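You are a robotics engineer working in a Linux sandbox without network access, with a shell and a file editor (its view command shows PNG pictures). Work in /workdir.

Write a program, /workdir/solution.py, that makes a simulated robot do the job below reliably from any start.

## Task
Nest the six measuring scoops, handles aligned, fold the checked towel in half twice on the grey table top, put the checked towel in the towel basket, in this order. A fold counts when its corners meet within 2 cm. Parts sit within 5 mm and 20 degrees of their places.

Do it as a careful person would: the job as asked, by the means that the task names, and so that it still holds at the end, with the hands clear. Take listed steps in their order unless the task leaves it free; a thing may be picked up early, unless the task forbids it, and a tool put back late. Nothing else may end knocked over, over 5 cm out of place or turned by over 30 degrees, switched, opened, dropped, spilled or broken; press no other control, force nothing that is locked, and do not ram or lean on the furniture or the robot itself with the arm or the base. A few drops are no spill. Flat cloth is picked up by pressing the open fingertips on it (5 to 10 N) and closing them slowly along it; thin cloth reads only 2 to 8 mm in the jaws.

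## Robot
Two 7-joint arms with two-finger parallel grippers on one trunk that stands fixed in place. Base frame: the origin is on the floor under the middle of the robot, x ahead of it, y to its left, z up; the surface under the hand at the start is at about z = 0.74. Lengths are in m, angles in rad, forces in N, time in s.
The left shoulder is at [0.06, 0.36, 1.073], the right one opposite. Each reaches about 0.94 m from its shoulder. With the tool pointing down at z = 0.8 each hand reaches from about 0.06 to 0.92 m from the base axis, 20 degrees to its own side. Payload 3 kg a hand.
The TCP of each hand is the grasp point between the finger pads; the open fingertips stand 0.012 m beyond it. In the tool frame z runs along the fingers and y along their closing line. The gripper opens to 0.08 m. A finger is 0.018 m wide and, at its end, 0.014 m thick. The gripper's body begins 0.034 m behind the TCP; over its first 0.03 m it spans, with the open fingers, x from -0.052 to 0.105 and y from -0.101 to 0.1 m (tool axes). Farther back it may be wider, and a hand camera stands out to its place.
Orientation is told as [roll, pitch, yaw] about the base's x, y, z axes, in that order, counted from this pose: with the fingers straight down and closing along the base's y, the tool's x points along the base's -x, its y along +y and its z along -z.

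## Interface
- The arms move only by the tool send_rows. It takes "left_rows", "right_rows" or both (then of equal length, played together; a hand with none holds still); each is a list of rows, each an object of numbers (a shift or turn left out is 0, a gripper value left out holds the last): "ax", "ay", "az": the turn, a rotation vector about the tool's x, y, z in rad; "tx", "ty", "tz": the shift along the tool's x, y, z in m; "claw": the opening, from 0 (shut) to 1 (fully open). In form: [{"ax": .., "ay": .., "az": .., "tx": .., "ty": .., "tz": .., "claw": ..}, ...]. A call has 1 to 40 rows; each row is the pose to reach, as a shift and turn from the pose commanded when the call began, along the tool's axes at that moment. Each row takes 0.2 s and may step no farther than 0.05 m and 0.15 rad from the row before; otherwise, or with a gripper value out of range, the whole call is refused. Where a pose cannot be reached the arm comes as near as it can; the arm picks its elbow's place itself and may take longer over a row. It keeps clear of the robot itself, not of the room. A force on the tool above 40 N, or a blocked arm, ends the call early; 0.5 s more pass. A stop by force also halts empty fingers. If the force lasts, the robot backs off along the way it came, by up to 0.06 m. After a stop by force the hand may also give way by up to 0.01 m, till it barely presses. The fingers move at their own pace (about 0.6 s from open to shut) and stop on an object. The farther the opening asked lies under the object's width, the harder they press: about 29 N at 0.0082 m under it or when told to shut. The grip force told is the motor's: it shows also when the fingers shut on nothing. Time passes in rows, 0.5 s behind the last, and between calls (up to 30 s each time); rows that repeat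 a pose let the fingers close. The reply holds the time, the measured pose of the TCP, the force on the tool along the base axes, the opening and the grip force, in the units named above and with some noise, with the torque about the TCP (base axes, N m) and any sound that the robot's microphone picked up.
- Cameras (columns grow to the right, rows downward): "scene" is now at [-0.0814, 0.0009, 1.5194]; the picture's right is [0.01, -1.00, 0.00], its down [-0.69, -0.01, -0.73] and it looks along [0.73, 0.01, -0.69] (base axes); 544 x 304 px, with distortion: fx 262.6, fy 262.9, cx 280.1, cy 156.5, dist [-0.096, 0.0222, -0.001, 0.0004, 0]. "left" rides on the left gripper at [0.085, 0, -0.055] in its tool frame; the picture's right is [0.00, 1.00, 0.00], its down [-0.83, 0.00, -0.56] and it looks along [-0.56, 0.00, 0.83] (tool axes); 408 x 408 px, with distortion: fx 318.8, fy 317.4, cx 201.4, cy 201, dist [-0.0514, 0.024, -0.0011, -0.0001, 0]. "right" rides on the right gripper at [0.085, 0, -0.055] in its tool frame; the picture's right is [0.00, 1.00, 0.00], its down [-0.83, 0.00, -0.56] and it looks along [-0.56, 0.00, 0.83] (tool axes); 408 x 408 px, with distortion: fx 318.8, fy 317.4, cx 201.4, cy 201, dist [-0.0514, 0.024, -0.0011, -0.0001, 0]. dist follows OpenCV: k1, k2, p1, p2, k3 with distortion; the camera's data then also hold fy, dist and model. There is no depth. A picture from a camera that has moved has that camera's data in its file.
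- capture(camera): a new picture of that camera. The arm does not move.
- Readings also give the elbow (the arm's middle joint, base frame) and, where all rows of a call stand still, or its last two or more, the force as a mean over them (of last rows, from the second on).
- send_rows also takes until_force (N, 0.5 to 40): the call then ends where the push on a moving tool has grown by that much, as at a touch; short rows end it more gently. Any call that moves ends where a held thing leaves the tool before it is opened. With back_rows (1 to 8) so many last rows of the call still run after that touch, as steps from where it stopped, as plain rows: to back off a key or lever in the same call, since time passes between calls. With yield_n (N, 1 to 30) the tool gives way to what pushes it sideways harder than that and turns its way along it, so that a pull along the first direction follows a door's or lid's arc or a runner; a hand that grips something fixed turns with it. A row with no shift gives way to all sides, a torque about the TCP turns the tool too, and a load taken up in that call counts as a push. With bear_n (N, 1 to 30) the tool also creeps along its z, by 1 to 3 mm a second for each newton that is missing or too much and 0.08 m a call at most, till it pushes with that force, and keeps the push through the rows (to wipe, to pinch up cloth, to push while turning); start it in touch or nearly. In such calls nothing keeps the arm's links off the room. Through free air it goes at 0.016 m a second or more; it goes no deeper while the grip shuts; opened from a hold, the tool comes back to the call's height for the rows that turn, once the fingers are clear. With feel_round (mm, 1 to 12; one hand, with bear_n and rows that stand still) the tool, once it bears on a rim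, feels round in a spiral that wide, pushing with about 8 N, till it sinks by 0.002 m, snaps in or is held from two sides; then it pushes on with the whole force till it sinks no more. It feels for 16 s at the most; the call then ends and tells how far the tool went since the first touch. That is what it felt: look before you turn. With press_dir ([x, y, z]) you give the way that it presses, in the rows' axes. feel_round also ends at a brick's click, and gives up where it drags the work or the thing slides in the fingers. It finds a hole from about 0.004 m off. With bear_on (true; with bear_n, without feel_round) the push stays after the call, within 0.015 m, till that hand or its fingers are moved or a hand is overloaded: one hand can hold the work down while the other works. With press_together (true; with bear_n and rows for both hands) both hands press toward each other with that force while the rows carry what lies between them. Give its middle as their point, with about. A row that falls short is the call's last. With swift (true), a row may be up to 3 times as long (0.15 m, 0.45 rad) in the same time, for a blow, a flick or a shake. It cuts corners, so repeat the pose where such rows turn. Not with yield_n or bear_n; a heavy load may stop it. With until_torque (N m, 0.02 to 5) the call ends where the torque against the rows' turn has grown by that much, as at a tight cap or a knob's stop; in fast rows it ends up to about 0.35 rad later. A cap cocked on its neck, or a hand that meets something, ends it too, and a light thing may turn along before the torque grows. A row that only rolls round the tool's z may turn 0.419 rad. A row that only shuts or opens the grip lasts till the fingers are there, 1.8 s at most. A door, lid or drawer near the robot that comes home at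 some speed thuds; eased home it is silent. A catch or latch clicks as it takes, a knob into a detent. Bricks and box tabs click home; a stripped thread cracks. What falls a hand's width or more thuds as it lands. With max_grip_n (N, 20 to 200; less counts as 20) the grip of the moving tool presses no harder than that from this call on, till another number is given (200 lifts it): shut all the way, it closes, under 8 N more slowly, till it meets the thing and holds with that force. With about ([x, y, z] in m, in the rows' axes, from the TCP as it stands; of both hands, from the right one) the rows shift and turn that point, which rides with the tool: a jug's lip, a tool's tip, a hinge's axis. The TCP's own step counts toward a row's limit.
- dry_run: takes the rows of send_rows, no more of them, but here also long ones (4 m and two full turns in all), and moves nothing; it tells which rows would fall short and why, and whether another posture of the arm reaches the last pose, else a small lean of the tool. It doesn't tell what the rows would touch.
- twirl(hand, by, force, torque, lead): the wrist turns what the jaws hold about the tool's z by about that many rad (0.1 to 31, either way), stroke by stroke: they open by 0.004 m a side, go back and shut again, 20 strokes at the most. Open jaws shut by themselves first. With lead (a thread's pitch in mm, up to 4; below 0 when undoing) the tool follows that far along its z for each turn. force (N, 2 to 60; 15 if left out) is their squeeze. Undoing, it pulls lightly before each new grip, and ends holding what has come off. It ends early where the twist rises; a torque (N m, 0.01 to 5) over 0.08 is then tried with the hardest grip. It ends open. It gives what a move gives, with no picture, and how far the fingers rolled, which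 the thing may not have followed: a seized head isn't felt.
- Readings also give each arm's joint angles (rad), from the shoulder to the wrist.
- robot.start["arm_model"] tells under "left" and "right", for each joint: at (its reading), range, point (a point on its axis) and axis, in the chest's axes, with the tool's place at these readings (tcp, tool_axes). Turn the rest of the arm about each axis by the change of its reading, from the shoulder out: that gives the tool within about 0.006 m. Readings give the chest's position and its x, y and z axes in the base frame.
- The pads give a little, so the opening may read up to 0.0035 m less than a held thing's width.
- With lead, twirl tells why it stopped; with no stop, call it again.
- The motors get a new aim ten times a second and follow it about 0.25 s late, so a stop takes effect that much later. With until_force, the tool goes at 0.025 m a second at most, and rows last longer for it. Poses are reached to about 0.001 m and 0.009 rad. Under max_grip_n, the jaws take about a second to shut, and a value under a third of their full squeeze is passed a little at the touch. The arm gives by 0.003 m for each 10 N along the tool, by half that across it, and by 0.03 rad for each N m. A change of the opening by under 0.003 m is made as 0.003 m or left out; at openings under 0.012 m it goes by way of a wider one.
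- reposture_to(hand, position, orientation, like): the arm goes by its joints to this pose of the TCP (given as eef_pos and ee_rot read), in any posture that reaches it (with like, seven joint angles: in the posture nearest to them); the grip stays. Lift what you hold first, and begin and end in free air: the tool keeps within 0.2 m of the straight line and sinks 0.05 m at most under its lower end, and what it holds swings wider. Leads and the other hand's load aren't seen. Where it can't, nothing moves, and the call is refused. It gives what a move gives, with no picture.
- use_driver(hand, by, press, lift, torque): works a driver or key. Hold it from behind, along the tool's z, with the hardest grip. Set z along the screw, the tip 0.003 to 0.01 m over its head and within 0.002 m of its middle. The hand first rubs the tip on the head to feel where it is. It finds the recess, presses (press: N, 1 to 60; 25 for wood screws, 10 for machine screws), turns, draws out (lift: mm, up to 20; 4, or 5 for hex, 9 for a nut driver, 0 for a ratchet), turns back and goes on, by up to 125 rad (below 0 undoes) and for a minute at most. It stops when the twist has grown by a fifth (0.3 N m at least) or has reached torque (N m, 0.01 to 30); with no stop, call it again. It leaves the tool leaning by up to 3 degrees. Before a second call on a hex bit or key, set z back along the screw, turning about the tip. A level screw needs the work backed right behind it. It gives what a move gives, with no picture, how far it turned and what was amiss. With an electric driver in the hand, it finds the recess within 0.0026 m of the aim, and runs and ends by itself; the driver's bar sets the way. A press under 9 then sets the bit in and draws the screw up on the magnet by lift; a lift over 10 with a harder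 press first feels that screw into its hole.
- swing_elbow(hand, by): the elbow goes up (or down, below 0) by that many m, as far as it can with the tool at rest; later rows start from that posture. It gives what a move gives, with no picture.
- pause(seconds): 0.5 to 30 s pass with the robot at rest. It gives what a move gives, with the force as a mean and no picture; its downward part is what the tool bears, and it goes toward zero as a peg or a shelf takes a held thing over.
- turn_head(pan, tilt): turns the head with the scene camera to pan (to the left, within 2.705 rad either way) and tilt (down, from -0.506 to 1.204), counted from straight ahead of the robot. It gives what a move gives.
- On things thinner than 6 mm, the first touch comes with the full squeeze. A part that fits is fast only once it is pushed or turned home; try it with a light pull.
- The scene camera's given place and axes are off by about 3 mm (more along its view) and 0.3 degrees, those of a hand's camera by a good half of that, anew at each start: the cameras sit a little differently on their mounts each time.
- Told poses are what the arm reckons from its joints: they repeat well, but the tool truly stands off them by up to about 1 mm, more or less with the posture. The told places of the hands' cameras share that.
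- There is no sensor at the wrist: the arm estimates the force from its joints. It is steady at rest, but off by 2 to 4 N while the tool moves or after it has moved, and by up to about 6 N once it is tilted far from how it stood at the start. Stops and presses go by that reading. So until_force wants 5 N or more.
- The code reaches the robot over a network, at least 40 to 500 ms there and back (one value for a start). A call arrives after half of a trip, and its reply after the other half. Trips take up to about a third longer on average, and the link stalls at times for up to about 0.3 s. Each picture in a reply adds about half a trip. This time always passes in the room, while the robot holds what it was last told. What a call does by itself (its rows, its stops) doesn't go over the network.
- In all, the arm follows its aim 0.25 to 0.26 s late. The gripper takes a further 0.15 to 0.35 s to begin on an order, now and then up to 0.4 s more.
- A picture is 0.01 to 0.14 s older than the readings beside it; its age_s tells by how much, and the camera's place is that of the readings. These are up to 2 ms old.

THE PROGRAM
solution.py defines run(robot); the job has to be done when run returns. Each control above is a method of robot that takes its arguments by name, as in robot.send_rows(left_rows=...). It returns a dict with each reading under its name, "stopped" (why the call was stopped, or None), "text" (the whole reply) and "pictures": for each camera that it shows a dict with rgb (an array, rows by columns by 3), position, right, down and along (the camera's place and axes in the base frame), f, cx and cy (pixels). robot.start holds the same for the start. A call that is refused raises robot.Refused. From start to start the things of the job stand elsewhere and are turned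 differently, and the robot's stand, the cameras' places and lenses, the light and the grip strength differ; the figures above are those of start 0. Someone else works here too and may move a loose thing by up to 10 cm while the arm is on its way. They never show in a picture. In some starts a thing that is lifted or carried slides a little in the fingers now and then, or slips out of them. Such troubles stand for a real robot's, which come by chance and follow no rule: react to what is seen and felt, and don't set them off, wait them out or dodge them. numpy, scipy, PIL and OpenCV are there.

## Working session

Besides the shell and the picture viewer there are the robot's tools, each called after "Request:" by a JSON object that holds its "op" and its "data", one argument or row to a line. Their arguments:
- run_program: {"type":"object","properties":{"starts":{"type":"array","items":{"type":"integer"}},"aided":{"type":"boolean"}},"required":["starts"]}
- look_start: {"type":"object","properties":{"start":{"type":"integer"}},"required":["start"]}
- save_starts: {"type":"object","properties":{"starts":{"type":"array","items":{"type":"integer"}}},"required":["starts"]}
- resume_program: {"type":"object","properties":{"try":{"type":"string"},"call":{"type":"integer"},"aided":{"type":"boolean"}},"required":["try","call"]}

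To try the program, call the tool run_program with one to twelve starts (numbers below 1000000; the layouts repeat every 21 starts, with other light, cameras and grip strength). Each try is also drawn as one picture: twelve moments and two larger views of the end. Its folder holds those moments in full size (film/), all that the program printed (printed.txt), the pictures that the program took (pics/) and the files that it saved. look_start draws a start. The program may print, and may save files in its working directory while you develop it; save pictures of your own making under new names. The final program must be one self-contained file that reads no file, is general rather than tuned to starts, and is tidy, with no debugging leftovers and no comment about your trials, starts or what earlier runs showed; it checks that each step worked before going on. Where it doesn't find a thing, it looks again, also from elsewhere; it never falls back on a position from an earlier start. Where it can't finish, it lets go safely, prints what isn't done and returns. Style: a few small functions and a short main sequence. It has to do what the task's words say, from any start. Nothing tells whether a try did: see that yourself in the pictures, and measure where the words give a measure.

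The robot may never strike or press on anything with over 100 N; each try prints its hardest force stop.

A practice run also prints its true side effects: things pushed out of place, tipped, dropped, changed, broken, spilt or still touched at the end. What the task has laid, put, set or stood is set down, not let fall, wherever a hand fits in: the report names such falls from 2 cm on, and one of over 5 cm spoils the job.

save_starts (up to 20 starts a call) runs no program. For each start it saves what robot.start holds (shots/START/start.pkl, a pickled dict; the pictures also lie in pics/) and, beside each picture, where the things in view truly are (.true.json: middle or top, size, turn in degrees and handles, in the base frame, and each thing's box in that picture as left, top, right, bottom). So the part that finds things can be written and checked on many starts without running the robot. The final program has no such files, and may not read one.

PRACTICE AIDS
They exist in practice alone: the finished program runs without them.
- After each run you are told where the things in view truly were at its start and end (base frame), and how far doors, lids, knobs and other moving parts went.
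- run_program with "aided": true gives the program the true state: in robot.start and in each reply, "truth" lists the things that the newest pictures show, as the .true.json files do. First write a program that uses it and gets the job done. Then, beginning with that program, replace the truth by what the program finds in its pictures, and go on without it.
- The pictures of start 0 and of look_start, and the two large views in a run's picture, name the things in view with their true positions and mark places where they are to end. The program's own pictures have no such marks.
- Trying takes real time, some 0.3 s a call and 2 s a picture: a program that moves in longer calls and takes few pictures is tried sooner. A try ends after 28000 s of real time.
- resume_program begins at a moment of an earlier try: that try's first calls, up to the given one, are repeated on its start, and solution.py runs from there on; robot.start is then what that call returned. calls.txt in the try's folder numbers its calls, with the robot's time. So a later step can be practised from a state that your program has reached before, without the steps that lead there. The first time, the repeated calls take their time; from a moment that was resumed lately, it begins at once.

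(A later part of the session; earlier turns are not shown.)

```bash
cd /workdir; cat src/b_see.py
```

```text
# ---------------------------------------------------------------- seeing

def greenness(rgb):
    return np.log(rgb) @ np.float32([-0.5, 1, -0.5])


def warmth(rgb):
    return np.log(rgb) @ np.float32([1, 0, -1])


def likeness(rgb, hues):
    """From 0 to 1: how strongly each pixel shows a hue of this range (in degrees)."""
    chroma = rgb @ np.exp(2j * np.pi / 3 * np.arange(3)) / rgb.sum(axis=-1)
    low, high = np.radians(hues)
    inside = np.abs(wrapped(np.angle(chroma) - (low + high) / 2)) < (high - low) / 2
    return inside * np.clip(np.abs(chroma) / 0.08 - 0.5, 0, 1)


def morph(mask, operation, size):
    kernel = cv2.getStructuringElement(cv2.MORPH_ELLIPSE, (int(size / PIXEL) | 1,) * 2)
    return cv2.morphologyEx(mask.astype(np.uint8), operation, kernel) > 0


def largest(mask):
    labels, count = ndimage.label(mask)
    return labels == np.bincount(labels[mask], minlength=2)[1:].argmax() + 1 if count else mask


def grid(middle, reach, z):
    """The points of a level patch, PIXEL apart."""
    axes = [np.arange(m - r, m + r, PIXEL) for m, r in zip(middle, np.broadcast_to(reach, 2))]
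    return np.stack(np.broadcast_arrays(axes[0][:, None], axes[1], z), axis=-1)


class View:
    """A picture with its camera's place in the table's frame."""

    def __init__(self, picture, origin):
        self.picture = picture
        self.place = picture["position"] - origin
        self.axes = np.array([picture[key] for key in ("right", "down", "along")])
        self.rgb = cv2.GaussianBlur(np.float32(picture["rgb"]), (0, 0), 0.8) + 4

    def sample(self, image, points, outside=0.0):
        """The values of an image of this camera where it shows these points."""
        picture = self.picture
        x, y, z = np.moveaxis((points - self.place) @ self.axes.T, -1, 0)
        x, y = (np.clip(v / np.maximum(z, 1e-3), -1, 1) for v in (x, y))
        k1, k2, p1, p2, k3 = picture["dist"]
        r2 = x * x + y * y
        scale = 1 + r2 * (k1 + r2 * (k2 + r2 * k3))
        u = picture["cx"] + picture["f"] * (x * scale + 2 * p1 * x * y + p2 * (r2 + 2 * x * x))
        v = picture["cy"] + picture["fy"] * (y * scale + p1 * (r2 + 2 * y * y) + 2 * p2 * x * y)
        return ndimage.map_coordinates(image, [v, u], order=1, cval=outside)

    def table_grey(self):
        """The colour of the grey top, which is the commonest colour in the upper picture."""
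        rgb = cv2.blur(self.rgb, (5, 5))[:len(self.rgb) * 2 // 3].reshape(-1, 3)
        green = greenness(rgb)
        counts, bounds = np.histogram(green, np.arange(-0.3, 0.3, 0.003))
        commonest = bounds[ndimage.gaussian_filter1d(counts, 1.5).argmax()] + 0.0015
        rgb = rgb[np.abs(green - commonest) < 0.008]
        return np.median(rgb / rgb[:, 1:2], axis=0)


def front_edge(view):
    """The x of the longest sharp step in colour across the picture, leaving green things out."""
    points = grid(view.place[:2] - [0.1, 0], (0.12, 0.3), 0.0)[:, ::3]
    steps = 0
    for image in (np.log(view.rgb[..., 1]), 2 * warmth(view.rgb)):
        image = ndimage.median_filter(view.sample(image, points), (13, 3))
        steps = np.hypot(steps, ndimage.gaussian_filter(image, (2, 1), order=(1, 0)))
    green = morph(view.sample(greenness(view.rgb), points) > 0.07, cv2.MORPH_DILATE, 0.005)
    scores = np.where(green, 0, steps / (steps + 0.03)).mean(axis=1)
    return points[scores.argmax(), 0, 0] if scores.max() > 0.3 else None


def cloth_points(view, points):
    """Those of the points that the towel covers: its green stripes with the gaps filled."""
    green, warm = (view.sample(colour(view.rgb), points) for colour in (greenness, warmth))
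    green = np.where((warm > -0.35) & (warm < 0.42), green, 0)
    checks = morph(green > 0.2, cv2.MORPH_OPEN, 0.005)
    stripes = morph(ndimage.uniform_filter(green, 3) > 0.058, cv2.MORPH_OPEN, 0.005)
    stripes &= morph(checks, cv2.MORPH_DILATE, 0.062)
    return points[largest(morph(stripes, cv2.MORPH_CLOSE, 0.045))][:, :2]


def corner(cloth, outward):
    """The cloth's corner that lies outermost along both of the two outward axes."""
    spread = cloth @ np.transpose(outward)
    tip = np.median(spread[np.argsort(spread.sum(axis=1))[-60:]], axis=0)
    close = spread[distance(spread, tip) < 0.025]
    return np.percentile(close, 99, axis=0) @ np.asarray(outward)


def corners_of(cloth, ahead):
    """The cloth's four corners, as seen along that one of its axes which is nearest to ahead."""
    angle = np.radians(cv2.minAreaRect(np.float32(cloth))[2])
    angle += np.round((ahead - angle) / (np.pi / 2)) * np.pi / 2
    return np.array([corner(cloth, turned(np.diag(signs), angle))
                     for signs in ((-1, 1), (-1, -1), (1, -1), (1, 1))])


def scoop_guess(view, scoop):
    """A scoop's rough [x, y, z, heading of the handle], or None."""
    points = grid((0.26, view.place[1]), (0.28, 0.35), RIM_Z)
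    colour = likeness(view.rgb, scoop.hues)
    depth = ndimage.distance_transform_edt(morph(view.sample(colour, points) > 0.5, cv2.MORPH_CLOSE, 0.007))
    if not 0.6 < depth.max() * PIXEL / scoop.radius < 1.5:
        return None
    cup = points[depth >= depth.max() - 1].mean(axis=0)
    guesses = [np.array([*cup, angle]) for angle in np.arange(-np.pi, np.pi, 0.05)]
    along = np.linspace(scoop.radius + 0.012, scoop.handle_end - 0.006, 12)
    rays = np.stack(np.broadcast_arrays(along[:, None], [-0.017, -0.005, 0.005, 0.017]), axis=-1)
    return max(guesses, key=lambda at: (view.sample(colour, on_scoop(rays, at)) @ [-1, 2, 2, -1]).sum())


def on_scoop(points, at):
    flat = turned(points, at[3]) + at[:2]
    return np.concatenate([flat, np.full_like(flat[..., :1], at[2])], axis=-1)


def scoop_fit(view, scoop, guess):
    """Fit the outline of rim and handle. Gives [x, y, z, heading] and the share of it that is seen."""
    radial = heading(np.linspace(0.6, 2 * np.pi - 0.6, 90)).T
    along = np.linspace(scoop.radius + 0.004, scoop.handle_end - 0.002, 20)
    outline = np.vstack([scoop.radius * radial,
                         *([(x, side * HANDLE_WIDTH / 2) for x in along] for side in (1, -1)),
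                         [(scoop.handle_end, y) for y in np.linspace(-0.006, 0.006, 8)]])
    outward = np.vstack([radial, [(0, 1)] * 20, [(0, -1)] * 20, [(1, 0)] * 8])
    colour = likeness(view.rgb, scoop.hues)

    def misfit(at, band):
        offsets = np.multiply.outer(np.linspace(-band, band, 8), outward)
        profile = view.sample(colour, on_scoop(outline + offsets, at), np.nan)
        return -np.nansum(profile[:4].mean(axis=0) - profile[4:].mean(axis=0)) / len(outline)

    at = guess
    for band in (0.008, 0.003, 0.0012):
        simplex = at + np.vstack([np.zeros(4), np.diag([1, 1, 2, 15]) * band / 2])
        best = optimize.minimize(misfit, at, (band,), "Nelder-Mead",
                                 options={"initial_simplex": simplex, "xatol": 1e-4, "fatol": 1e-3})
        at = best.x
    return at, -best.fun / max(view.sample(np.ones_like(colour), on_scoop(outline, at)).mean(), 0.3)


def towel_in(view):
    return cloth_points(view, grid((0.22, view.place[1]), (0.29, 0.32), 0.002))


def basket_in(view):
    points = grid((0.26, view.place[1]), (0.25, 0.32), BASKET_RIM_Z)
    tan = view.sample(warmth(view.rgb), points) > 0.45
    return points[largest(morph(tan, cv2.MORPH_OPEN, 0.005))][:, :2]
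```

```bash
cd /workdir; cat src/c_act.py
```

```text
# ---------------------------------------------------------------- looking round

def park_left(rig, y):
    here = rig.pose("left")
    rig.move({"left": [shifted(here, z=max(0.0, 0.18 - here[2])), pose((-0.06, y), 0.26, 0.5)]})


def survey(rig, x, y):
    """A picture straight down from high over a place, by the right hand."""
    here = rig.pose("right")
    clear = shifted(here, z=max(0.0, 0.15 - here[2]))
    rig.move({"right": [clear, overhead((x, y), 0.5, np.pi, 0.59)]}, opening=FULL_OPENING)
    return rig.look("right")


def find_table(rig):
    """Put the frame's origin on the table's front edge."""
    rig.move({"left": [pose((0.5, 0.3), 0.3, 0.0)]})
    for x, y in ((0.62, -0.1), (0.55, -0.2), (0.7, -0.3)):
        edge = front_edge(survey(rig, x, y))
        if edge is not None:
            rig.origin[0] = edge
            return
    raise Trouble("the table's edge is not in sight")


def find_flat(rig, outline_in, y, ahead=0.0):
    """The corners of the towel or of the basket, looked for from over y and then from beside it."""
    for y in (y, y - 0.2, y + 0.2):
        for _ in range(3):
            y = np.clip(y, -0.65, 0.15)
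            outline = outline_in(survey(rig, 0.11, y))
            if len(outline) * PIXEL ** 2 < 0.012:
                break
            if np.abs(outline[:, 1] - y).max() < 0.275:
                return corners_of(outline, ahead)
            y = outline[:, 1].mean()
    raise Trouble("it is not in sight")


# ---------------------------------------------------------------- the scoops

def yaw_for(handle):
    """The left hand's yaw that has its camera on the cup's side, as far as the wrist turns."""
    return np.clip(wrapped(handle, -0.8), -3.55, 2.0)


def find_scoop(rig, scoop, seen):
    """Measure a scoop from straight above. seen keeps where each one was last."""
    lookouts = [pose((0.04, y), 0.3, 0.0) for y in (0.33, 0.15, 0.48)]
    for _ in range(8):
        at = seen.pop(scoop, None)
        if at is None:
            expect(lookouts, f"the {scoop.name} scoop is not in sight")
            rig.move({"left": [lookouts.pop(0)]}, opening=FULL_OPENING)
            view = rig.look("left")
            seen.update({other: scoop_guess(view, other) for other in SCOOPS})
            continue
        rig.move({"left": [overhead(at[:2], 0.21, yaw_for(at[3]), 0.35)]}, opening=0.032)
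        view = rig.look("left")
        guess = scoop_guess(view, scoop)
        if guess is not None:
            seen[scoop], share = scoop_fit(view, scoop, guess)
            if share > 0.45 and distance(seen[scoop][:2], at[:2]) < 0.02:
                return seen[scoop], view
    raise Trouble(f"the {scoop.name} scoop does not stand upright")


def find_nest(rig, count, seen):
    """The [x, y, z, heading] of the top rim of the count largest scoops, checked to be nested."""
    top, view = find_scoop(rig, SCOOPS[count - 1], seen)
    middles = [top[:2]]
    for level, scoop in enumerate(SCOOPS[:count - 1]):
        at, share = scoop_fit(view, scoop, np.array([*top[:2], RIM_Z + level * NEST_STEP, top[3]]))
        if share > 0.25 and distance(at[:2], top[:2]) < 0.007:
            middles.append(at[:2])
    rim = RIM_Z + (count - 1) * NEST_STEP
    expect(len(middles) > count / 2 and top[2] < rim + 0.02, "a scoop does not sit in the nest")
    return np.array([*np.median(middles, axis=0), rim, top[3]])


def handle_grip(scoop, at):
    """The pose that holds the handle by its sides, next to the cup."""
    place = at[:2] + (scoop.radius + 0.016) * heading(at[3])
    return pose(place, at[2] + FINGERTIP - 0.009, yaw_for(at[3]))


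def pick_scoop(rig, scoop, at):
    grip = handle_grip(scoop, at)
    rig.move({"left": [shifted(grip, z=0.045)]})
    now, share = scoop_fit(rig.look("left"), scoop, at)
    expect(share > 0.4 and distance(now[:2], at[:2]) < 0.005, "the scoop has been moved")
    expect(not rig.move({"left": [grip]}, 0.01, until_force=7), "the fingers met something")
    rig.stay(["left"], [0.0], max_grip_n=30)
    expect(holds_handle(rig), "the handle is not in the jaws")


def holds_handle(rig):
    return abs(rig.width("left") - HANDLE_WIDTH) < 0.004


def lower_into(rig, scoop, goal):
    """Carry the held scoop over the nest, line it up by sight and lower it. Tells whether it went in."""
    grip = handle_grip(scoop, goal)
    over = shifted(grip, z=0.056)
    rig.move({"left": [pose(rig.pose("left")[:2], over[2], rig.pose("left")[3]), over]}, 0.02)
    held, share = scoop_fit(rig.look("left"), scoop, goal + [0, 0, 0.056, 0])
    expect(share > 0.4 and holds_handle(rig), "the scoop has slipped")
    over = shifted(rig.pose("left"), *(goal - held)[:2])
    down = shifted(over, z=-0.05)
    rig.move({"left": [over]})
    rig.move({"left": [down]}, 0.005, until_force=6)
    return rig.pose("left")[2] < down[2] + 0.012


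def add_scoop(rig, level, nest, seen):
    """Put one scoop into the nest; if it will not go in, put it back."""
    scoop = SCOOPS[level]
    at = find_scoop(rig, scoop, seen)[0].copy()
    goal = nest + [0, 0, NEST_STEP, 0]
    if at[2] < goal[2] + 0.02:
        at[2] = goal[2] if distance(at[:2], nest[:2]) < 0.02 else RIM_Z
    pick_scoop(rig, scoop, at)
    went_in = lower_into(rig, scoop, goal) or lower_into(rig, scoop, goal)
    if not went_in:
        lower_into(rig, scoop, at)
    seen[scoop] = goal if went_in else at
    rig.stay(["left"], [0.028], max_grip_n=200)
    rig.rise(["left"], 0.04)


def nest_scoops(rig):
    seen, nests = {}, {}

    def add(level):
        nest = nests.pop(level) if level in nests else find_nest(rig, level, seen)
        add_scoop(rig, level, nest, seen)
        grown = find_nest(rig, level + 1, seen)
        expect(abs(wrapped(grown[3] - nest[3])) < 0.2, "the handles are not aligned")
        nests[level + 1] = grown

    for level in range(1, len(SCOOPS)):
        persist(rig, add, level, tries=4)


# ---------------------------------------------------------------- the towel

def own_heading(corners):
    return azimuth(corners[2] + corners[3] - corners[0] - corners[1])


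def slide(rig, corners, goal):
    """Press on the towel and slide it until its corners lie at goal: a wide one with both hands."""
    if distance(corners[0], corners[1]) > 0.3:
        presses = {"left": ([0.69, 0.07, 0.02, 0.22], 1.3), "right": ([0.07, 0.69, 0.22, 0.02], -1.3)}
        opening, base = 0.04, own_heading(corners)
    else:
        presses, opening, base = {"right": ([0.25] * 4, np.pi)}, FULL_OPENING, 0.0
    turn = wrapped(own_heading(goal) - own_heading(corners))
    starts = {hand: pose(share @ corners, 0.023, yaw + base) for hand, (share, yaw) in presses.items()}
    rig.move({hand: [shifted(start, z=0.1), start] for hand, start in starts.items()}, opening=opening)
    rig.stay(presses, [opening] * 6, bear_n=7)
    rig.move({hand: [pose(share @ goal, rig.pose(hand)[2], yaw + base + turn)]
              for hand, (share, yaw) in presses.items()}, 0.008, bear_n=7)
    rig.rise(presses, 0.06)
    if "left" in presses:
        park_left(rig, goal[:, 1].mean() + 0.32)


def bring_to_edge(rig, corners, aim, target, slack):
    """Slide the towel until the point that aim names lies at target, and its heading is 0."""
    for _ in range(6):
        anchor, ahead = aim(corners)
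        if np.all(np.abs([*(anchor - target), ahead]) < [0.003, 0.02, slack]):
            return corners
        goal = turned(corners - anchor, -ahead) + target + [0.04 * (abs(ahead) > 0.5), 0]
        slide(rig, corners, goal)
        corners = find_flat(rig, towel_in, goal[:, 1].mean(), own_heading(goal))
    raise Trouble("the towel will not lie at the table's edge")


def see_corner(rig, hand, near, outward, beyond=-np.inf):
    """A corner of the towel from close by, leaving out what lies before x = beyond."""
    points = grid(near - 0.01 * np.array(outward), 0.06, 0.002)
    cloth = cloth_points(rig.look(hand), points[points[:, 0, 0] > beyond])
    expect(len(cloth) > 300, "the towel's corner is not in sight")
    found = corner(cloth, np.diag(outward))
    expect(distance(found, near) < 0.035, "the towel's corner is not where it was")
    return found


def grip_flap(rig, flaps):
    """Take what sticks out over the table's edge by its faces: one finger rises under it."""
    tilt, low = 0.36, -0.021

    def finger_at(flap, x, z, opening=FULL_OPENING):
        tool = pose((x, flap[1]), z, flap[3], tilt, flap[5])
        return placing([0, np.sign(flap[3]) * opening / 2, FINGERTIP], tool)

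    under = {hand: flap[0] + 0.005 for hand, flap in flaps.items()}
    rig.move({hand: [finger_at(flap, under[hand] - 0.015, 0.03)] for hand, flap in flaps.items()},
             opening=FULL_OPENING)
    rig.move({hand: [finger_at(flap, under[hand] - back, low) for back in (0.015, 0.0)]
              for hand, flap in flaps.items()}, 0.015)
    rise = [(0.1, 0.22), (0.23, 0.43), (0.39, 0.62), (0.57, 0.78), (0.78, 0.91), (1.0, 1.0)]
    openings = [*np.arange(0.075, 0.014, -0.005), 0.0, 0.0, 0.0, 0.0]
    rig.play({hand: [finger_at(flap, under[hand] + a * (-0.004 - under[hand]), low + b * (0.004 - low))
                     for a, b in rise] for hand, flap in flaps.items()}, [FULL_OPENING] * len(rise))
    rig.play({hand: [finger_at(flap, -0.004, 0.004, max(opening + 0.005, 0.012)) for opening in openings]
              for hand, flap in flaps.items()}, openings)
    check_cloth(rig, flaps)


def check_cloth(rig, hands):
    for hand in hands:
        expect(rig.width(hand) > 0.0009, f"the towel is not in the {hand} hand")


Fold = namedtuple("Fold", "drag_to spread short skew lean")
FIRST_FOLD = Fold(drag_to=-0.076, spread=0.005, short=0.013, skew=0.008, lean=-0.35)
SECOND_FOLD = Fold(drag_to=-0.162, spread=0.002, short=0.005, skew=0.0, lean=-0.25)


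def fold_over(rig, corners, flaps, watched, fold):
    """Take the near edge, draw the towel in, and lay that edge on the far one."""
    outward = {0: (-1, 1), 1: (-1, -1)}
    rig.move({hand: [pose((0.008, flap[1]), 0.13, flap[3], 0.0, flap[5])] for hand, flap in flaps.items()},
             opening=FULL_OPENING)
    near = np.mean([see_corner(rig, hand, corners[k], outward[k]) for hand, k in watched.items()], axis=0)
    before = corners[list(watched.values())].mean(axis=0)
    expect(distance(near, before) < 0.015, "the towel has been moved")
    grip_flap(rig, {hand: shifted(flap, y=near[1] - before[1]) for hand, flap in flaps.items()})

    def tips(x, y, z, lean=0.0, spread=fold.spread):
        return {hand: placing([0, 0, FINGERTIP], pose((x[hand] if isinstance(x, dict) else x,
                                                       flap[1] - before[1] + y + SIDE[hand] * spread),
                                                      z, flap[3], lean, flap[5]))
                for hand, flap in flaps.items()}

    def through(step, *stops, **options):
        rig.move({hand: [stop[hand] for stop in stops] for hand in flaps}, step, **options)

    rig.rise(flaps, 0.025)
    through(0.02, tips(fold.drag_to, near[1], 0.058))
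    check_cloth(rig, flaps)
    short = fold.short - before[0]
    radius = distance(corners[1], corners[2]) / 2 - short
    far_y = {hand: corners[3 - k, 1] + near[1] - before[1] for hand, k in watched.items()}
    x, y = FAR_EDGE - short, np.mean(list(far_y.values())) + fold.skew
    through(0.015, tips(x - 1.1 * radius, y, 0.75 * radius), tips(x - 0.55 * radius, y, 0.68 * radius),
            tips(x - 0.035, y, 0.07))
    check_cloth(rig, flaps)
    far = {hand: see_corner(rig, hand, np.array([FAR_EDGE, far_y[hand]]), (1, outward[k][1]), x - 0.02)
           for hand, k in watched.items()}
    x = {hand: far.get(hand, far["right"])[0] - short for hand in flaps}
    y = np.mean([place[1] for place in far.values()]) + fold.skew
    laid = tips(x, y, 0.012, fold.lean, fold.spread - 0.002)
    through(0.008, {hand: shifted(tool, -0.015, 0, 0.028) for hand, tool in laid.items()}, laid)
    through(0.002, {hand: shifted(tool, 0.006) for hand, tool in laid.items()}, opening=0.016)
    through(0.008, *({hand: tool + [dx, 0, dz, 0, -fold.lean * back, 0] for hand, tool in laid.items()}
                     for dx, dz, back in ((0.036, 0.015, 0.5), (0.026, 0.06, 1.0))))
    rig.move({hand: [shifted(rig.pose(hand), -0.06, SIDE[hand] * 0.03, 0.09)] for hand in flaps})


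FAR_EDGE = 0.197


def fold_first(rig, lane):
    def aim(corners):
        return corners[:2].mean(axis=0), azimuth(corners[0] - corners[1]) - np.pi / 2

    corners = bring_to_edge(rig, find_flat(rig, towel_in, lane), aim, (-0.013, lane), 0.012)
    flaps = {"left": pose(corners[0] - [0, 0.015], 0, 1.5), "right": pose(corners[1] + [0, 0.015], 0, -1.5)}
    fold_over(rig, corners, flaps, {"left": 0, "right": 1}, FIRST_FOLD)
    park_left(rig, lane + 0.32)


def fold_second(rig, lane):
    def aim(corners):
        return corners[1], azimuth(corners[2] - corners[1])

    middle = np.clip(0.0, lane - 0.08, lane + 0.06)
    corners = bring_to_edge(rig, find_flat(rig, towel_in, lane, np.pi / 2), aim, (-0.014, middle - 0.076), 0.025)
    flaps = {"left": pose(corners[1] + [0, 0.137], 0, -np.pi / 2, left=-0.15),
             "right": pose(corners[1] + [0, 0.017], 0, np.pi / 2, left=0.15)}
    fold_over(rig, corners, flaps, {"right": 1}, SECOND_FOLD)
    park_left(rig, lane + 0.32)


def lay_in_basket(rig, lane):
    """Lift the folded towel by its four corners and lay it along the basket's diagonal."""
    def aim(corners):
        return corners[1], azimuth(corners[3] - corners[1])

    corners = bring_to_edge(rig, find_flat(rig, towel_in, lane, np.pi / 2), aim, (-0.032, lane - 0.06), 0.08)
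    basket = find_flat(rig, basket_in, lane - 0.39)
    rig.move({"right": [pose((0.008, corners[1, 1] - 0.02), 0.14, np.pi / 2)]})
    rig.look("right")
    grip_flap(rig, {"right": pose(corners[1], 0, np.pi / 2)})
    length = distance(corners[1], corners[3]) - 0.028
    rig.rise(["right"], 0.03)
    rig.move({"right": [pose((0.028, corners[1, 1]), length + 0.07, np.pi / 2)]}, 0.02)
    check_cloth(rig, ["right"])
    angle = own_heading(basket) - 0.645
    end, along = basket.mean(axis=0) - 0.092 * heading(angle), heading(angle)

    def at(back, z, lean=0.2 * along):
        return pose(end + back * along, z, np.pi / 2 + angle, *lean)

    rig.move({"right": [at(length - 0.02, length + 0.07, (0.2, 0))]}, 0.02)
    rig.stay(["right"], [None] * 4)
    check_cloth(rig, ["right"])
    rig.move({"right": [at(length - 0.02, length, (0.2, 0)), at(0.42 * length + 0.02, 0.62 * length),
                        at(0.02, 0.074), at(0.0, 0.03)]}, 0.015)
    rig.move({"right": [at(-0.006, 0.03)]}, 0.002, opening=0.024)
    rig.move({"right": [at(-0.018, 0.05), at(-0.02, 0.11)]}, 0.008)
    find_flat(rig, towel_in, basket[:, 1].mean())


# ---------------------------------------------------------------- the job

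def let_go(rig):
    """Lower what a hand still holds until it touches, open the hands and lift them clear."""
    low = [hand for hand in HANDS if rig.pose(hand)[2] < 0.11]
    if low:
        rig.stay(low, [max(0.03, *map(rig.width, low))])
        rig.rise(low, 0.08)


def persist(rig, step, *arguments, tries=3):
    for left in reversed(range(tries)):
        try:
            return step(rig, *arguments) if step.__name__ != "add" else step(*arguments)
        except Trouble as trouble:
            print("setback:", trouble)
            let_go(rig)
            if not left:
                raise


def towel_lane(rig):
    park_left(rig, 0.3)
    towel = find_flat(rig, towel_in, -0.05)
    middle = towel[:, 1].mean()
    basket = find_flat(rig, basket_in, middle - 0.38)
    return np.clip(basket[:, 1].max() + 0.267, middle - 0.035, middle + 0.035)


def run(robot):
    rig = Rig(robot)
    try:
        find_table(rig)
        nest_scoops(rig)
        lane = towel_lane(rig)
        for step in (fold_first, fold_second, lay_in_basket):
            persist(rig, step, lane, tries=2)
    except Trouble as trouble:
        print("not done:", trouble)
```

```bash
cd /workdir; cat dev/wrap.py; cat dev/mk.sh; cat dev/mock.py; ls dev; ls runs 2>/dev/null | tail -5; ls
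```

```text
# ======== development wrapper ========
import builtins, pickle, inspect, traceback
np.set_printoptions(precision=4, suppress=True, linewidth=200)
def log(*a):
    with open('log.txt','a') as f: builtins.print(*a,file=f)
def print(*a): log('PRINT',*a); builtins.print(*a)
def mm(c): return np.round(np.array(c)*1000).astype(int).tolist()
class Spy:
    def __init__(s,robot):
        s.r=robot; s.start=robot.start; s.Refused=robot.Refused; s.n=0; s.k=0; s.truth={}; s.note(robot.start); s.t=0
    def note(s,r):
        for t in r.get('truth',[]) or []:
            if 'centre' in t: s.truth[t['name'].split()[0]]=t
    def where(s):
        return '>'.join(f.function for f in inspect.stack(0)[::-1] if f.function not in ('run','_run','where','call','move','play','stay','rise','look','w','persist','<listcomp>','<dictcomp>') and f.filename==__file__)
    def __getattr__(s,name):
        def call(**kw):
            r=getattr(s.r,name)(**kw); s.k+=1; wh=s.where()
            if name=='capture':
                s.n+=1; s.note(r); r2=dict(r); r2['origin']=RIG[0].origin.copy(); r2['grey']=dict(RIG[0].grey); r2['where']=wh
                with open('v%02d_%s_%s.pkl'%(s.n,kw['camera'][0],wh.split('>')[-1]),'wb') as f: pickle.dump(r2,f)
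            else:
                s.t=r['clock']
                with open('arm.txt','a') as f: builtins.print(s.k,'%.1f'%r['clock'],wh,*[np.round(r[h+k],3 if k in('_eef_pos',) else 4 if 'width' in k else 2).tolist() for h in HANDS for k in ('_eef_pos','_ee_rot','_grip_width','_force','_elbow')],file=f)
                if r.get('stopped'): log('  STOP',s.k,wh,r['stopped'][:90])
                odd=[l for l in r['text'].splitlines() if any(w in l for w in ('reach','other arm','thud','sound'))]
                if odd: log('  NOTE',s.k,wh,' | '.join(odd)[:260])
            return r
        return call
RIG=[]
def traced(name,show):
    f=globals()[name]
    def w(*a,**k):
        out=f(*a,**k)
        try: show(out,*a,**k)
        except Exception: log(traceback.format_exc())
        return out
    w.__name__=name; globals()[name]=w
def T(name): return RIG[0].robot.truth.get(name)
def tcorn():
    t=T('checked'); return None if t is None or 'own_corners' not in t else np.array(t['own_corners'])-RIG[0].origin*[0,0,1]-[0.5125,0,0]
def show_fit(out,view,scoop,guess):
    t=T(scoop.name); at,q=out; caller=inspect.stack(0)[2].function; e=''
    if t:
        a=np.radians(t['yaw']); tr=np.r_[np.array(t['centre'][:2])-RIG[0].origin[:2]-(scoop.handle_end-scoop.radius)/2*heading(a),t['foot_top_z'][1]-0.74,a]
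        e='err %s %.0f tilt %s'%(mm((at-tr)[:3]),np.degrees(wrapped(at[3]-tr[3])),t['tilt'])
    log('    fit',RIG[0].robot.n,caller,scoop.name,mm(at[:3]),'%.0f q%.2f'%(np.degrees(at[3]),q),e)
def show_flat(out,rig,outline_in,*a):
    c=tcorn(); e=''
    if c is not None and outline_in is towel_in: e='true %s top %s'%(mm(c),T('checked')['top_z'])
    log('  flat',rig.robot.n,'t=%.0f'%rig.robot.t,outline_in.__name__,mm(out),mm(distance(out,np.roll(out,1,0))),e)
def show_corner(out,rig,hand,near,*a):
    c=tcorn(); log('  corner',rig.robot.n,hand,mm(out),'expected',mm(near),'' if c is None else mm(c))
def show_step(name):
    return lambda out,rig,*a,**k: log('DONE',name,'call',rig.robot.k,'t=%.0f'%rig.robot.t,out if out is not None else '', 'w',rig.width('left'),rig.width('right'))
traced('scoop_fit',show_fit); traced('find_flat',show_flat); traced('see_corner',show_corner)
traced('find_table',lambda o,rig: log('edge',rig.origin[0]))
for _n in ('nest_scoops','fold_first','fold_second','lay_in_basket','grip_flap','towel_lane'):
    if _n in globals(): traced(_n,show_step(_n))
traced('check_cloth',lambda o,rig,hands: log('  widths',[rig.width(h) for h in hands]))
_init=Rig.__init__
def _i(s,robot): _init(s,robot); RIG[:]=[s]
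Rig.__init__=_i
_run=run
def run(robot):
    _run(Spy(robot))
#!/bin/bash
# mk.sh [extra files]: builds the development solution.py
cd /workdir; cat src/a_rig.py src/b_see.py src/c_act.py "$@" dev/wrap.py > solution.py; python3 -m py_compile solution.py && python3 -m pyflakes solution.py 2>/dev/null
"""Kinematic stand-in with scripted vision: catches crashes and row limits in src/."""
import pickle,glob,sys,os,numpy as np
from scipy.spatial.transform import Rotation as Rot
DOWN=np.diag([-1.,1,-1])
class Refused(Exception): pass
class Mock:
    Refused=Refused
    def __init__(s):
        s.start=pickle.load(open('/workdir/shots/7/start.pkl','rb')); s.r=dict(s.start); s.n=0
    def send_rows(s,**kw):
        r=dict(s.r); r['stopped']=None; r['pictures']={}; r['text']=''
        for h in ('left','right'):
            rows=kw.get(h+'_rows')
            if not rows: continue
            n=len(rows); assert 1<=n<=40,n
            p0=np.array(r[h+'_eef_pos']); R0=Rot.from_euler('xyz',r[h+'_ee_rot']).as_matrix()@DOWN; p,R=p0,R0
            for w in rows:
                assert all(type(v) is float for v in w.values()),w
                q=p0+R0@[w.get(k,0) for k in('tx','ty','tz')]; Q=R0@Rot.from_rotvec([w.get(k,0) for k in('ax','ay','az')]).as_matrix()
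                assert np.linalg.norm(q-p)<=0.05 and Rot.from_matrix(R.T@Q).magnitude()<=0.15,('step',s.n,np.linalg.norm(q-p),Rot.from_matrix(R.T@Q).magnitude())
                p,R=q,Q
                if 'claw' in w: assert 0<=w['claw']<=1; r[h+'_grip_width']=max(0.08*w['claw'],0.0175 if 'max_grip_n' in kw else 0.002)
            r[h+'_eef_pos']=p.tolist(); r[h+'_ee_rot']=Rot.from_matrix(R@DOWN).as_euler('xyz').tolist()
        r['clock']+=0.2*n+0.7; s.r=r; s.n+=1; return r
    def capture(s,camera): return dict(stopped=None,text='',pictures={camera:s.start['pictures'][camera]})
os.makedirs('/tmp/mock',exist_ok=True); os.chdir('/tmp/mock'); os.system('rm -f /tmp/mock/*')
src=open('/workdir/solution.py').read()
FAKE='''
W={s:np.array(p) for s,p in zip(SCOOPS,[(0.11,0.36,RIM_Z,1.57),(0.22,0.36,RIM_Z,1.57),(0.32,0.35,RIM_Z,1.57),(0.27,0.48,RIM_Z,-1.57),(0.16,0.49,RIM_Z,-1.57),(0.08,0.5,RIM_Z,-1.57)])}
S={'c':np.array([[.012,.261],[.054,-.16],[.369,-.139],[.327,.282]])}
def front_edge(v): return 0.5125
def scoop_guess(v,s): return W[s].copy()
def scoop_fit(v,s,g): return np.array(g),0.8
_li=lower_into
def lower_into(rig,s,goal): W[s]=goal; return _li(rig,s,goal)
def fill(c): a=np.linspace(0,1,300)[:,None,None]; b=a.swapaxes(0,1); return (c[0]*(1-a)*(1-b)+c[1]*a*(1-b)+c[2]*a*b+c[3]*(1-a)*b).reshape(-1,2)
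def towel_in(v): return fill(S['c'])
def basket_in(v): return fill(np.array([[.07,-.215],[.07,-.465],[.35,-.465],[.35,-.215]]))
def see_corner(rig,hand,near,*a,**k): return np.array(near)
_sl=slide
def slide(rig,c,g,*a,**k): _sl(rig,c,g,*a,**k); S['c']=g
_fo=fold_over
def fold_over(rig,c,*a,**k):
    _fo(rig,c,*a,**k); d=distance(c[1],c[2])/2; S['c']=np.array([[.2-d,c[0,1]],[.2-d,c[1,1]],[.2,c[1,1]],[.2,c[0,1]]])
'''
k='# ======== development wrapper'
src=src.replace(k,FAKE+k) if k in src else src+FAKE
open('/tmp/mock/s.py','w').write(src)
import runpy
m=Mock(); runpy.run_path('/tmp/mock/s.py')['run'](m); print('ok',m.n,'calls',m.r['clock'],'s')
build.py
c1.py
cam.py
e1.py
e10.py
e11.py
e12.py
e13.py
e14.py
e15.py
e2.py
e3.py
e4.py
e5.py
e6.py
e7.py
e8.py
e9.py
ev.py
g1.py
g2.py
g3.py
ik.py
k1.py
left_a.png
lib0.py
lib1.py
lib2.py
lib3.py
list.py
logs.sh
m.png
m2.png
mk.sh
mock.py
mont.py
om.py
pm.py
right_a.png
scenes_a.png
scenes_b.png
show.sh
t1.py
t2.py
t3.py
wrap.py
025_start7
026_start40
026_start41
026_start42
026_start43
__pycache__
dev
pics
runs
shots
solution.py
src
start0
```

```bash
cd /workdir; ls runs; for s in 026_start40 026_start43; do echo == $s; cat runs/$s/log.txt | cut -c1-260; done; ls runs/026_start40
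```

```text
002_start1
004_start2
005_start0
006_start0
007_start0
008_start0
009_start0
010_start0
011_start0
012_start0
013_start0
013_start21
014_start0
014_start1
014_start13
014_start3
014_start5
014_start6
014_start7
014_start9
015_start0
016_start0
016_start17
016_start2
016_start5
016_start6
016_start7
017_start0
017_start2
017_start6
017_start7
018_start0
019_start0
020_start0
020_start2
020_start6
020_start7
021_start0
021_start2
021_start6
021_start7
022_start0
022_start2
022_start6
022_start7
023_start0
023_start2
023_start6
023_start7
024_start10
024_start11
024_start18
024_start24
024_start29
024_start36
024_start37
024_start7
025_start11
025_start24
025_start37
025_start7
026_start40
026_start41
026_start42
026_start43
== 026_start40
edge 0.5124000000000001
    fit 3 find_scoop teal [114, 259, 52] 90 q0.79 err [1, -3, -2] -0 tilt 0
    fit 4 find_scoop orange [224, 253, 54] 90 q0.67 err [1, -4, 0] -0 tilt 0
    fit 5 pick_scoop orange [224, 254, 52] 90 q0.73 err [1, -3, -2] 0 tilt 0
    fit 6 lower_into orange [114, 259, 111] 90 q0.72 err [1, -3, -3] -0 tilt 0
  STOP 17 nest_scoops>add>add_scoop>lower_into stopped in row 11 (left hand): the force on the tool changed by as much as was asked; the 
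    fit 7 find_scoop orange [114, 259, 57] 88 q0.76 err [0, -3, -1] -1 tilt 0
    fit 7 find_nest teal [113, 260, 52] 91 q0.63 err [1, -3, -2] -0 tilt 0
    fit 8 find_scoop yellow [323, 247, 55] 90 q0.69 err [1, -3, 1] 0 tilt 0
    fit 9 pick_scoop yellow [324, 248, 52] 90 q0.77 err [1, -3, -2] 0 tilt 0
    fit 10 lower_into yellow [114, 260, 115] 88 q0.76 err [1, -3, -3] 0 tilt 0
    fit 11 find_scoop yellow [114, 259, 61] 86 q0.81 err [2, -3, -1] 1 tilt 0
    fit 11 find_nest teal [114, 259, 52] 89 q0.54 err [1, -3, -2] -1 tilt 0
    fit 11 find_nest orange [115, 259, 59] 84 q0.63 err [0, -3, 1] -1 tilt 0
    fit 12 find_scoop purple [271, 386, 49] -90 q0.74 err [-2, 1, -4] -0 tilt 0
    fit 13 pick_scoop purple [271, 384, 49] -90 q0.72 err [-2, -1, -4] -0 tilt 0
    fit 14 lower_into purple [115, 259, 117] 85 q0.66 err [1, -2, -4] 0 tilt 1
    fit 15 find_scoop purple [115, 259, 62] 83 q0.78 err [0, -3, -3] -1 tilt 0
    fit 15 find_nest teal [113, 259, 51] 79 q0.44 err [1, -4, -3] -11 tilt 0
    fit 15 find_nest orange [115, 259, 58] 85 q0.56 err [-1, -4, 0] -0 tilt 0
    fit 15 find_nest yellow [114, 259, 62] 87 q0.66 err [1, -3, 0] 1 tilt 0
    fit 16 find_scoop red [162, 391, 55] -90 q0.75 err [-2, 1, 2] -0 tilt 0
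    fit 17 pick_scoop red [163, 392, 52] -90 q0.67 err [-2, 1, -1] 0 tilt 0
    fit 18 lower_into red [115, 257, 122] 82 q0.63 err [1, -3, -2] 0 tilt 0
    fit 19 find_scoop red [115, 260, 74] 82 q0.72 err [1, -5, 5] -0 tilt 0
    fit 19 find_nest teal [113, 259, 52] 81 q0.44 err [1, -4, -2] -9 tilt 0
    fit 19 find_nest orange [115, 259, 59] 86 q0.56 err [-1, -3, 1] 1 tilt 0
    fit 19 find_nest yellow [114, 259, 61] 87 q0.66 err [1, -3, -1] 1 tilt 0
    fit 19 find_nest purple [115, 259, 62] 86 q0.53 err [0, -4, -3] 3 tilt 0
    fit 20 find_scoop blue [74, 404, 53] -90 q0.79 err [-3, 1, 0] 0 tilt 0
    fit 21 pick_scoop blue [75, 404, 51] -90 q0.66 err [-2, 1, -2] 0 tilt 0
    fit 22 lower_into blue [115, 259, 125] 81 q0.61 err [1, -3, -3] 0 tilt 1
    fit 23 find_scoop blue [115, 259, 74] 82 q0.81 err [0, -3, 1] -0 tilt 0
    fit 23 find_nest teal [114, 259, 52] 86 q0.44 err [1, -4, -2] -4 tilt 0
    fit 23 find_nest orange [115, 258, 59] 85 q0.54 err [-1, -4, 1] 0 tilt 0
    fit 23 find_nest yellow [114, 259, 62] 87 q0.65 err [1, -4, 0] 1 tilt 0
    fit 23 find_nest purple [115, 259, 62] 87 q0.54 err [0, -5, -3] 4 tilt 0
    fit 23 find_nest red [115, 259, 74] 82 q0.54 err [1, -6, 5] -0 tilt 0
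DONE nest_scoops call 77 t=130  w 0.0322 0.0799
  flat 24 t=134 towel_in [[88, 139], [99, -284], [413, -288], [407, 135]] [319, 422, 314, 423] true [[87, 139, 1], [97, -284, 1], [413, -287, 1], [403, 136, 2]] top 0.743
  flat 25 t=138 basket_in [[73, -316], [73, -562], [348, -563], [349, -317]] [276, 246, 275, 246] 
DONE towel_lane call 82 t=138 -0.04889999999999961 w 0.0322 0.0799
  flat 26 t=142 towel_in [[87, 138], [97, -284], [413, -288], [407, 134]] [320, 422, 316, 422] true [[87, 139, 1], [97, -284, 1], [413, -287, 1], [403, 136, 2]] top 0.743
  flat 27 t=168 towel_in [[-12, 161], [-12, -260], [304, -271], [306, 151]] [318, 421, 316, 422] true [[-12, 162, -4], [-12, -261, 0], [304, -270, 1], [302, 153, 2]] top 0.743
  corner 28 left [-12, 155] expected [-12, 161] [[-12, 162, -4], [-12, -261, 0], [304, -270, 1], [302, 153, 2]]
  corner 29 right [-13, -260] expected [-12, -260] [[-12, 162, -4], [-12, -261, 0], [304, -270, 1], [302, 153, 2]]
  widths [0.0019, 0.0019]
DONE grip_flap call 98 t=186  w 0.0019 0.0019
  widths [0.0019, 0.0019]
  widths [0.0019, 0.0019]
  corner 30 left [192, 146] expected [197, 148] [[138, 159, 88], [138, -263, 86], [194, -271, 1], [190, 152, 2]]
  corner 31 right [192, -270] expected [197, -274] [[138, 159, 88], [138, -264, 85], [194, -271, 1], [190, 152, 2]]
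DONE fold_first call 108 t=205  w 0.0159 0.0159
  flat 32 t=214 towel_in [[41, -275], [195, -269], [190, 161], [35, 146]] [421, 154, 430, 156] true [[190, 161, 2], [198, -251, 2], [192, -268, 1], [184, 151, 1]] top 0.757
  flat 33 t=230 towel_in [[23, 74], [27, -81], [423, -67], [422, 82]] [399, 155, 396, 150] true [[460, -68, 3], [47, -84, 2], [29, -78, 1], [448, -63, 1]] top 0.757
  flat 34 t=241 towel_in [[-16, 79], [-14, -77], [416, -82], [406, 73]] [422, 156, 430, 156] true [[418, -83, 3], [5, -81, 2], [-12, -75, 0], [407, -77, 1]] top 0.757
  corner 35 right [-14, -81] expected [-14, -77] [[418, -83, 3], [5, -81, 2], [-12, -75, 0], [407, -77, 1]]
  widths [0.003, 0.0026]
DONE grip_flap call 128 t=256  w 0.003 0.0026
  widths [0.0026, 0.0022]
  widths [0.0026, 0.0022]
  corner 36 right [216, -89] expected [197, -86] [[217, -90, 3], [143, -86, 69], [143, -79, 85], [207, -84, 1]]
DONE fold_second call 137 t=280  w 0.0155 0.0163
  flat 37 t=284 towel_in [[8, -97], [222, -86], [225, 75], [9, 70]] [167, 214, 161, 216] true [[223, -88, 2], [209, -87, 5], [221, -82, 4], [213, -83, 1]] top 0.769
  flat 38 t=301 towel_in [[169, 32], [7, -108], [105, -236], [270, -102]] [167, 214, 160, 213] true [[6, -110, 2], [18, -102, 5], [12, -113, 4], [18, -108, 1]] top 0.767
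  flat 39 t=312 towel_in [[132, 25], [-32, -112], [64, -241], [231, -110]] [168, 213, 160, 212] true [[-32, -115, -4], [-20, -106, 4], [-26, -117, 3], [-20, -113, -2]] top 0.767
  flat 40 t=315 basket_in [[73, -316], [72, -562], [348, -563], [349, -317]] [276, 246, 276, 246] 
  widths [0.007]
DONE grip_flap call 159 t=328  w 0.0155 0.007
  widths [0.0041]
  widths [0.0041]
  flat 42 t=355 towel_in [[99, -352], [94, -509], [312, -512], [315, -346]] [216, 157, 218, 166] true [[98, -355, 6], [111, -355, 9], [102, -359, 10], [114, -364, 5]] top 0.769
DONE lay_in_basket call 168 t=355  w 0.0155 0.0799
== 026_start43
edge 0.5158000000000001
    fit 3 find_scoop teal [110, 212, 56] 90 q0.80 err [1, -1, 2] -0 tilt 0
    fit 4 find_scoop orange [220, 206, 59] 91 q0.66 err [1, -1, 5] 1 tilt 0
    fit 5 pick_scoop orange [221, 204, 56] 90 q0.73 err [2, -3, 2] 0 tilt 0
    fit 6 lower_into orange [112, 211, 115] 90 q0.57 err [2, -2, 1] 0 tilt 0
    fit 7 find_scoop orange [111, 212, 63] 91 q0.73 err [3, -1, 5] 1 tilt 0
    fit 7 find_nest teal [112, 212, 56] 87 q0.58 err [1, 0, 2] -1 tilt 0
    fit 8 find_scoop yellow [320, 200, 60] 90 q0.67 err [1, -1, 6] 0 tilt 0
    fit 9 pick_scoop yellow [321, 198, 57] 90 q0.75 err [2, -2, 3] 0 tilt 0
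    fit 10 lower_into yellow [112, 212, 119] 90 q0.75 err [1, -2, 2] -0 tilt 0
  STOP 31 nest_scoops>add>add_scoop>lower_into stopped in row 11 (left hand): the force on the tool changed by as much as was asked; the 
    fit 11 find_scoop yellow [111, 213, 66] 90 q0.82 err [2, -1, 4] 0 tilt 0
    fit 11 find_nest teal [111, 212, 57] 90 q0.45 err [1, -1, 3] 2 tilt 0
    fit 11 find_nest orange [110, 212, 63] 95 q0.64 err [2, -1, 5] 1 tilt 0
    fit 12 find_scoop purple [268, 337, 54] -90 q0.74 err [-1, 2, 1] -0 tilt 0
    fit 13 pick_scoop purple [268, 338, 53] -90 q0.74 err [-1, 3, 0] -0 tilt 0
    fit 14 lower_into purple [111, 214, 120] 89 q0.66 err [2, -2, 0] 0 tilt 1
  STOP 45 nest_scoops>add>add_scoop>lower_into stopped in row 11 (left hand): the force on the tool changed by as much as was asked; the 
    fit 15 find_scoop purple [109, 215, 68] 90 q0.80 err [1, -2, 3] -1 tilt 0
    fit 15 find_nest teal [112, 212, 57] 88 q0.58 err [1, -1, 3] 0 tilt 0
    fit 15 find_nest orange [110, 212, 63] 93 q0.59 err [2, -1, 5] -1 tilt 0
    fit 15 find_nest yellow [109, 213, 66] 95 q0.70 err [2, -1, 4] 1 tilt 0
    fit 16 find_scoop red [160, 344, 60] -90 q0.75 err [-1, 3, 7] 0 tilt 0
    fit 17 pick_scoop red [160, 346, 57] -90 q0.66 err [-1, 5, 4] 0 tilt 0
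    fit 18 lower_into red [110, 213, 127] 89 q0.66 err [1, -3, 2] 0 tilt 1
  STOP 59 nest_scoops>add>add_scoop>lower_into stopped in row 11 (left hand): the force on the tool changed by as much as was asked; the 
    fit 19 find_scoop red [110, 216, 80] 87 q0.70 err [0, -1, 11] -2 tilt 0
    fit 19 find_nest teal [111, 212, 56] 89 q0.46 err [1, -1, 2] 1 tilt 0
    fit 19 find_nest orange [110, 212, 63] 90 q0.55 err [2, -1, 5] -4 tilt 0
    fit 19 find_nest yellow [109, 214, 66] 86 q0.58 err [2, -1, 4] -8 tilt 0
    fit 19 find_nest purple [109, 215, 67] 90 q0.60 err [1, -2, 2] -1 tilt 0
    fit 20 find_scoop blue [72, 356, 58] -90 q0.73 err [-1, 3, 5] 0 tilt 0
    fit 21 pick_scoop blue [72, 358, 56] -90 q0.65 err [-1, 5, 3] 0 tilt 0
    fit 22 lower_into blue [111, 214, 129] 86 q0.58 err [2, -2, 1] 0 tilt 1
  STOP 73 nest_scoops>add>add_scoop>lower_into stopped in row 10 (left hand): the force on the tool changed by as much as was asked; the 
    fit 23 find_scoop blue [110, 214, 78] 86 q0.82 err [1, -1, 5] 0 tilt 0
    fit 23 find_nest teal [111, 212, 56] 88 q0.46 err [1, -1, 2] -0 tilt 0
    fit 23 find_nest orange [110, 212, 63] 87 q0.56 err [2, -1, 5] -7 tilt 0
    fit 23 find_nest yellow [108, 213, 66] 81 q0.58 err [1, -1, 4] -13 tilt 0
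    fit 23 find_nest purple [109, 215, 67] 90 q0.67 err [1, -2, 2] -1 tilt 0
    fit 23 find_nest red [110, 215, 79] 87 q0.61 err [0, -1, 10] -2 tilt 0
DONE nest_scoops call 77 t=143  w 0.032 0.08
  flat 24 t=149 towel_in [[44, 112], [57, -309], [371, -311], [364, 109]] [320, 421, 314, 420] true [[44, 112, 1], [54, -311, 1], [371, -314, 1], [360, 110, 2]] top 0.743
  flat 25 t=152 basket_in [[73, -366], [74, -610], [346, -610], [347, -366]] [274, 244, 272, 244] 
DONE towel_lane call 82 t=152 -0.09899999999999964 w 0.032 0.08
  flat 26 t=156 towel_in [[44, 111], [57, -309], [370, -311], [364, 110]] [320, 419, 313, 421] true [[44, 112, 1], [54, -311, 1], [371, -314, 1], [360, 110, 2]] top 0.743
  flat 27 t=183 towel_in [[-14, 113], [-11, -309], [301, -320], [306, 101]] [320, 422, 312, 421] true [[-12, 112, -2], [-15, -311, -2], [300, -323, 1], [304, 101, 2]] top 0.742
  corner 28 left [-16, 109] expected [-14, 113] [[-12, 112, -2], [-15, -311, -2], [300, -323, 1], [304, 101, 2]]
  corner 29 right [-17, -309] expected [-11, -309] [[-12, 112, -2], [-15, -311, -2], [300, -323, 1], [304, 101, 2]]
  widths [0.002, 0.002]
DONE grip_flap call 98 t=202  w 0.002 0.002
  widths [0.002, 0.002]
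  widths [0.002, 0.002]
  corner 30 left [188, 97] expected [197, 99] [[141, 109, 89], [140, -310, 93], [194, -324, 1], [186, 100, 2]]
  corner 31 right [189, -322] expected [197, -322] [[141, 109, 89], [140, -310, 93], [194, -324, 1], [186, 100, 2]]
DONE fold_first call 108 t=221  w 0.016 0.016
  flat 32 t=231 towel_in [[42, -327], [194, -322], [213, 97], [48, 96]] [422, 152, 419, 165] true [[216, 96, 1], [198, -315, 1], [186, -324, 1], [192, 92, 2]] top 0.758
  flat 33 t=246 towel_in [[14, 36], [27, -118], [427, -103], [424, 63]] [411, 154, 400, 165] true [[450, -106, 1], [38, -123, 1], [28, -112, 1], [444, -81, 2]] top 0.758
  flat 34 t=259 towel_in [[-23, 41], [-14, -117], [408, -118], [397, 48]] [421, 157, 422, 166] true [[411, -122, 1], [-1, -122, 1], [-11, -110, 1], [406, -97, 2]] top 0.757
  corner 35 right [-15, -122] expected [-14, -117] [[411, -122, 1], [-1, -122, 1], [-11, -110, 1], [406, -97, 2]]
  widths [0.0028, 0.0032]
DONE grip_flap call 128 t=277  w 0.0028 0.0032
  widths [0.0028, 0.0024]
  widths [0.0028, 0.0024]
  corner 36 right [190, -146] expected [197, -123] [[192, -146, 1], [146, -113, 86], [146, -104, 91], [190, -121, 2]]
DONE fold_second call 137 t=302  w 0.0156 0.0156
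  flat 37 t=306 towel_in [[-13, -131], [202, -141], [210, 25], [-6, 36]] [168, 215, 167, 217] true [[198, -146, 1], [200, -135, 4], [200, -128, 6], [196, -119, 1]] top 0.764
  flat 38 t=324 towel_in [[177, -19], [13, -157], [118, -286], [283, -150]] [168, 214, 166, 214] true [[15, -157, 1], [21, -165, 4], [24, -169, 6], [36, -175, 1]] top 0.761
  flat 39 t=336 towel_in [[133, -27], [-33, -161], [70, -292], [236, -159]] [168, 214, 166, 213] true [[-30, -161, -4], [-25, -169, 3], [-21, -173, 5], [-10, -179, 0]] top 0.76
  flat 40 t=339 basket_in [[72, -365], [73, -609], [339, -609], [347, -364]] [275, 244, 266, 245] 
  widths [0.0036]
DONE grip_flap call 159 t=353  w 0.0156 0.0036
  widths [0.0036]
  widths [0.0036]
  flat 42 t=381 towel_in [[103, -396], [93, -562], [308, -578], [327, -426]] [225, 166, 216, 153] true [[107, -402, 5], [106, -408, 7], [105, -411, 9], [222, -467, 5]] top 0.787
DONE lay_in_basket call 168 t=381  w 0.0156 0.0796
arm.txt
calls.txt
film
film.png
log.txt
pics
printed.txt
solution.py
v01_r_survey.pkl
v02_l_find_scoop.pkl
v03_l_find_scoop.pkl
v04_l_find_scoop.pkl
v05_l_pick_scoop.pkl
v06_l_lower_into.pkl
v07_l_find_scoop.pkl
v08_l_find_scoop.pkl
v09_l_pick_scoop.pkl
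v10_l_lower_into.pkl
v11_l_find_scoop.pkl
v12_l_find_scoop.pkl
v13_l_pick_scoop.pkl
v14_l_lower_into.pkl
v15_l_find_scoop.pkl
v16_l_find_scoop.pkl
v17_l_pick_scoop.pkl
v18_l_lower_into.pkl
v19_l_find_scoop.pkl
v20_l_find_scoop.pkl
v21_l_pick_scoop.pkl
v22_l_lower_into.pkl
v23_l_find_scoop.pkl
v24_r_survey.pkl
v25_r_survey.pkl
v26_r_survey.pkl
v27_r_survey.pkl
v28_l_see_corner.pkl
v29_r_see_corner.pkl
v30_l_see_corner.pkl
v31_r_see_corner.pkl
v32_r_survey.pkl
v33_r_survey.pkl
v34_r_survey.pkl
v35_r_see_corner.pkl
v36_r_see_corner.pkl
v37_r_survey.pkl
v38_r_survey.pkl
v39_r_survey.pkl
v40_r_survey.pkl
v41_r_lay_in_basket.pkl
v42_r_survey.pkl
```

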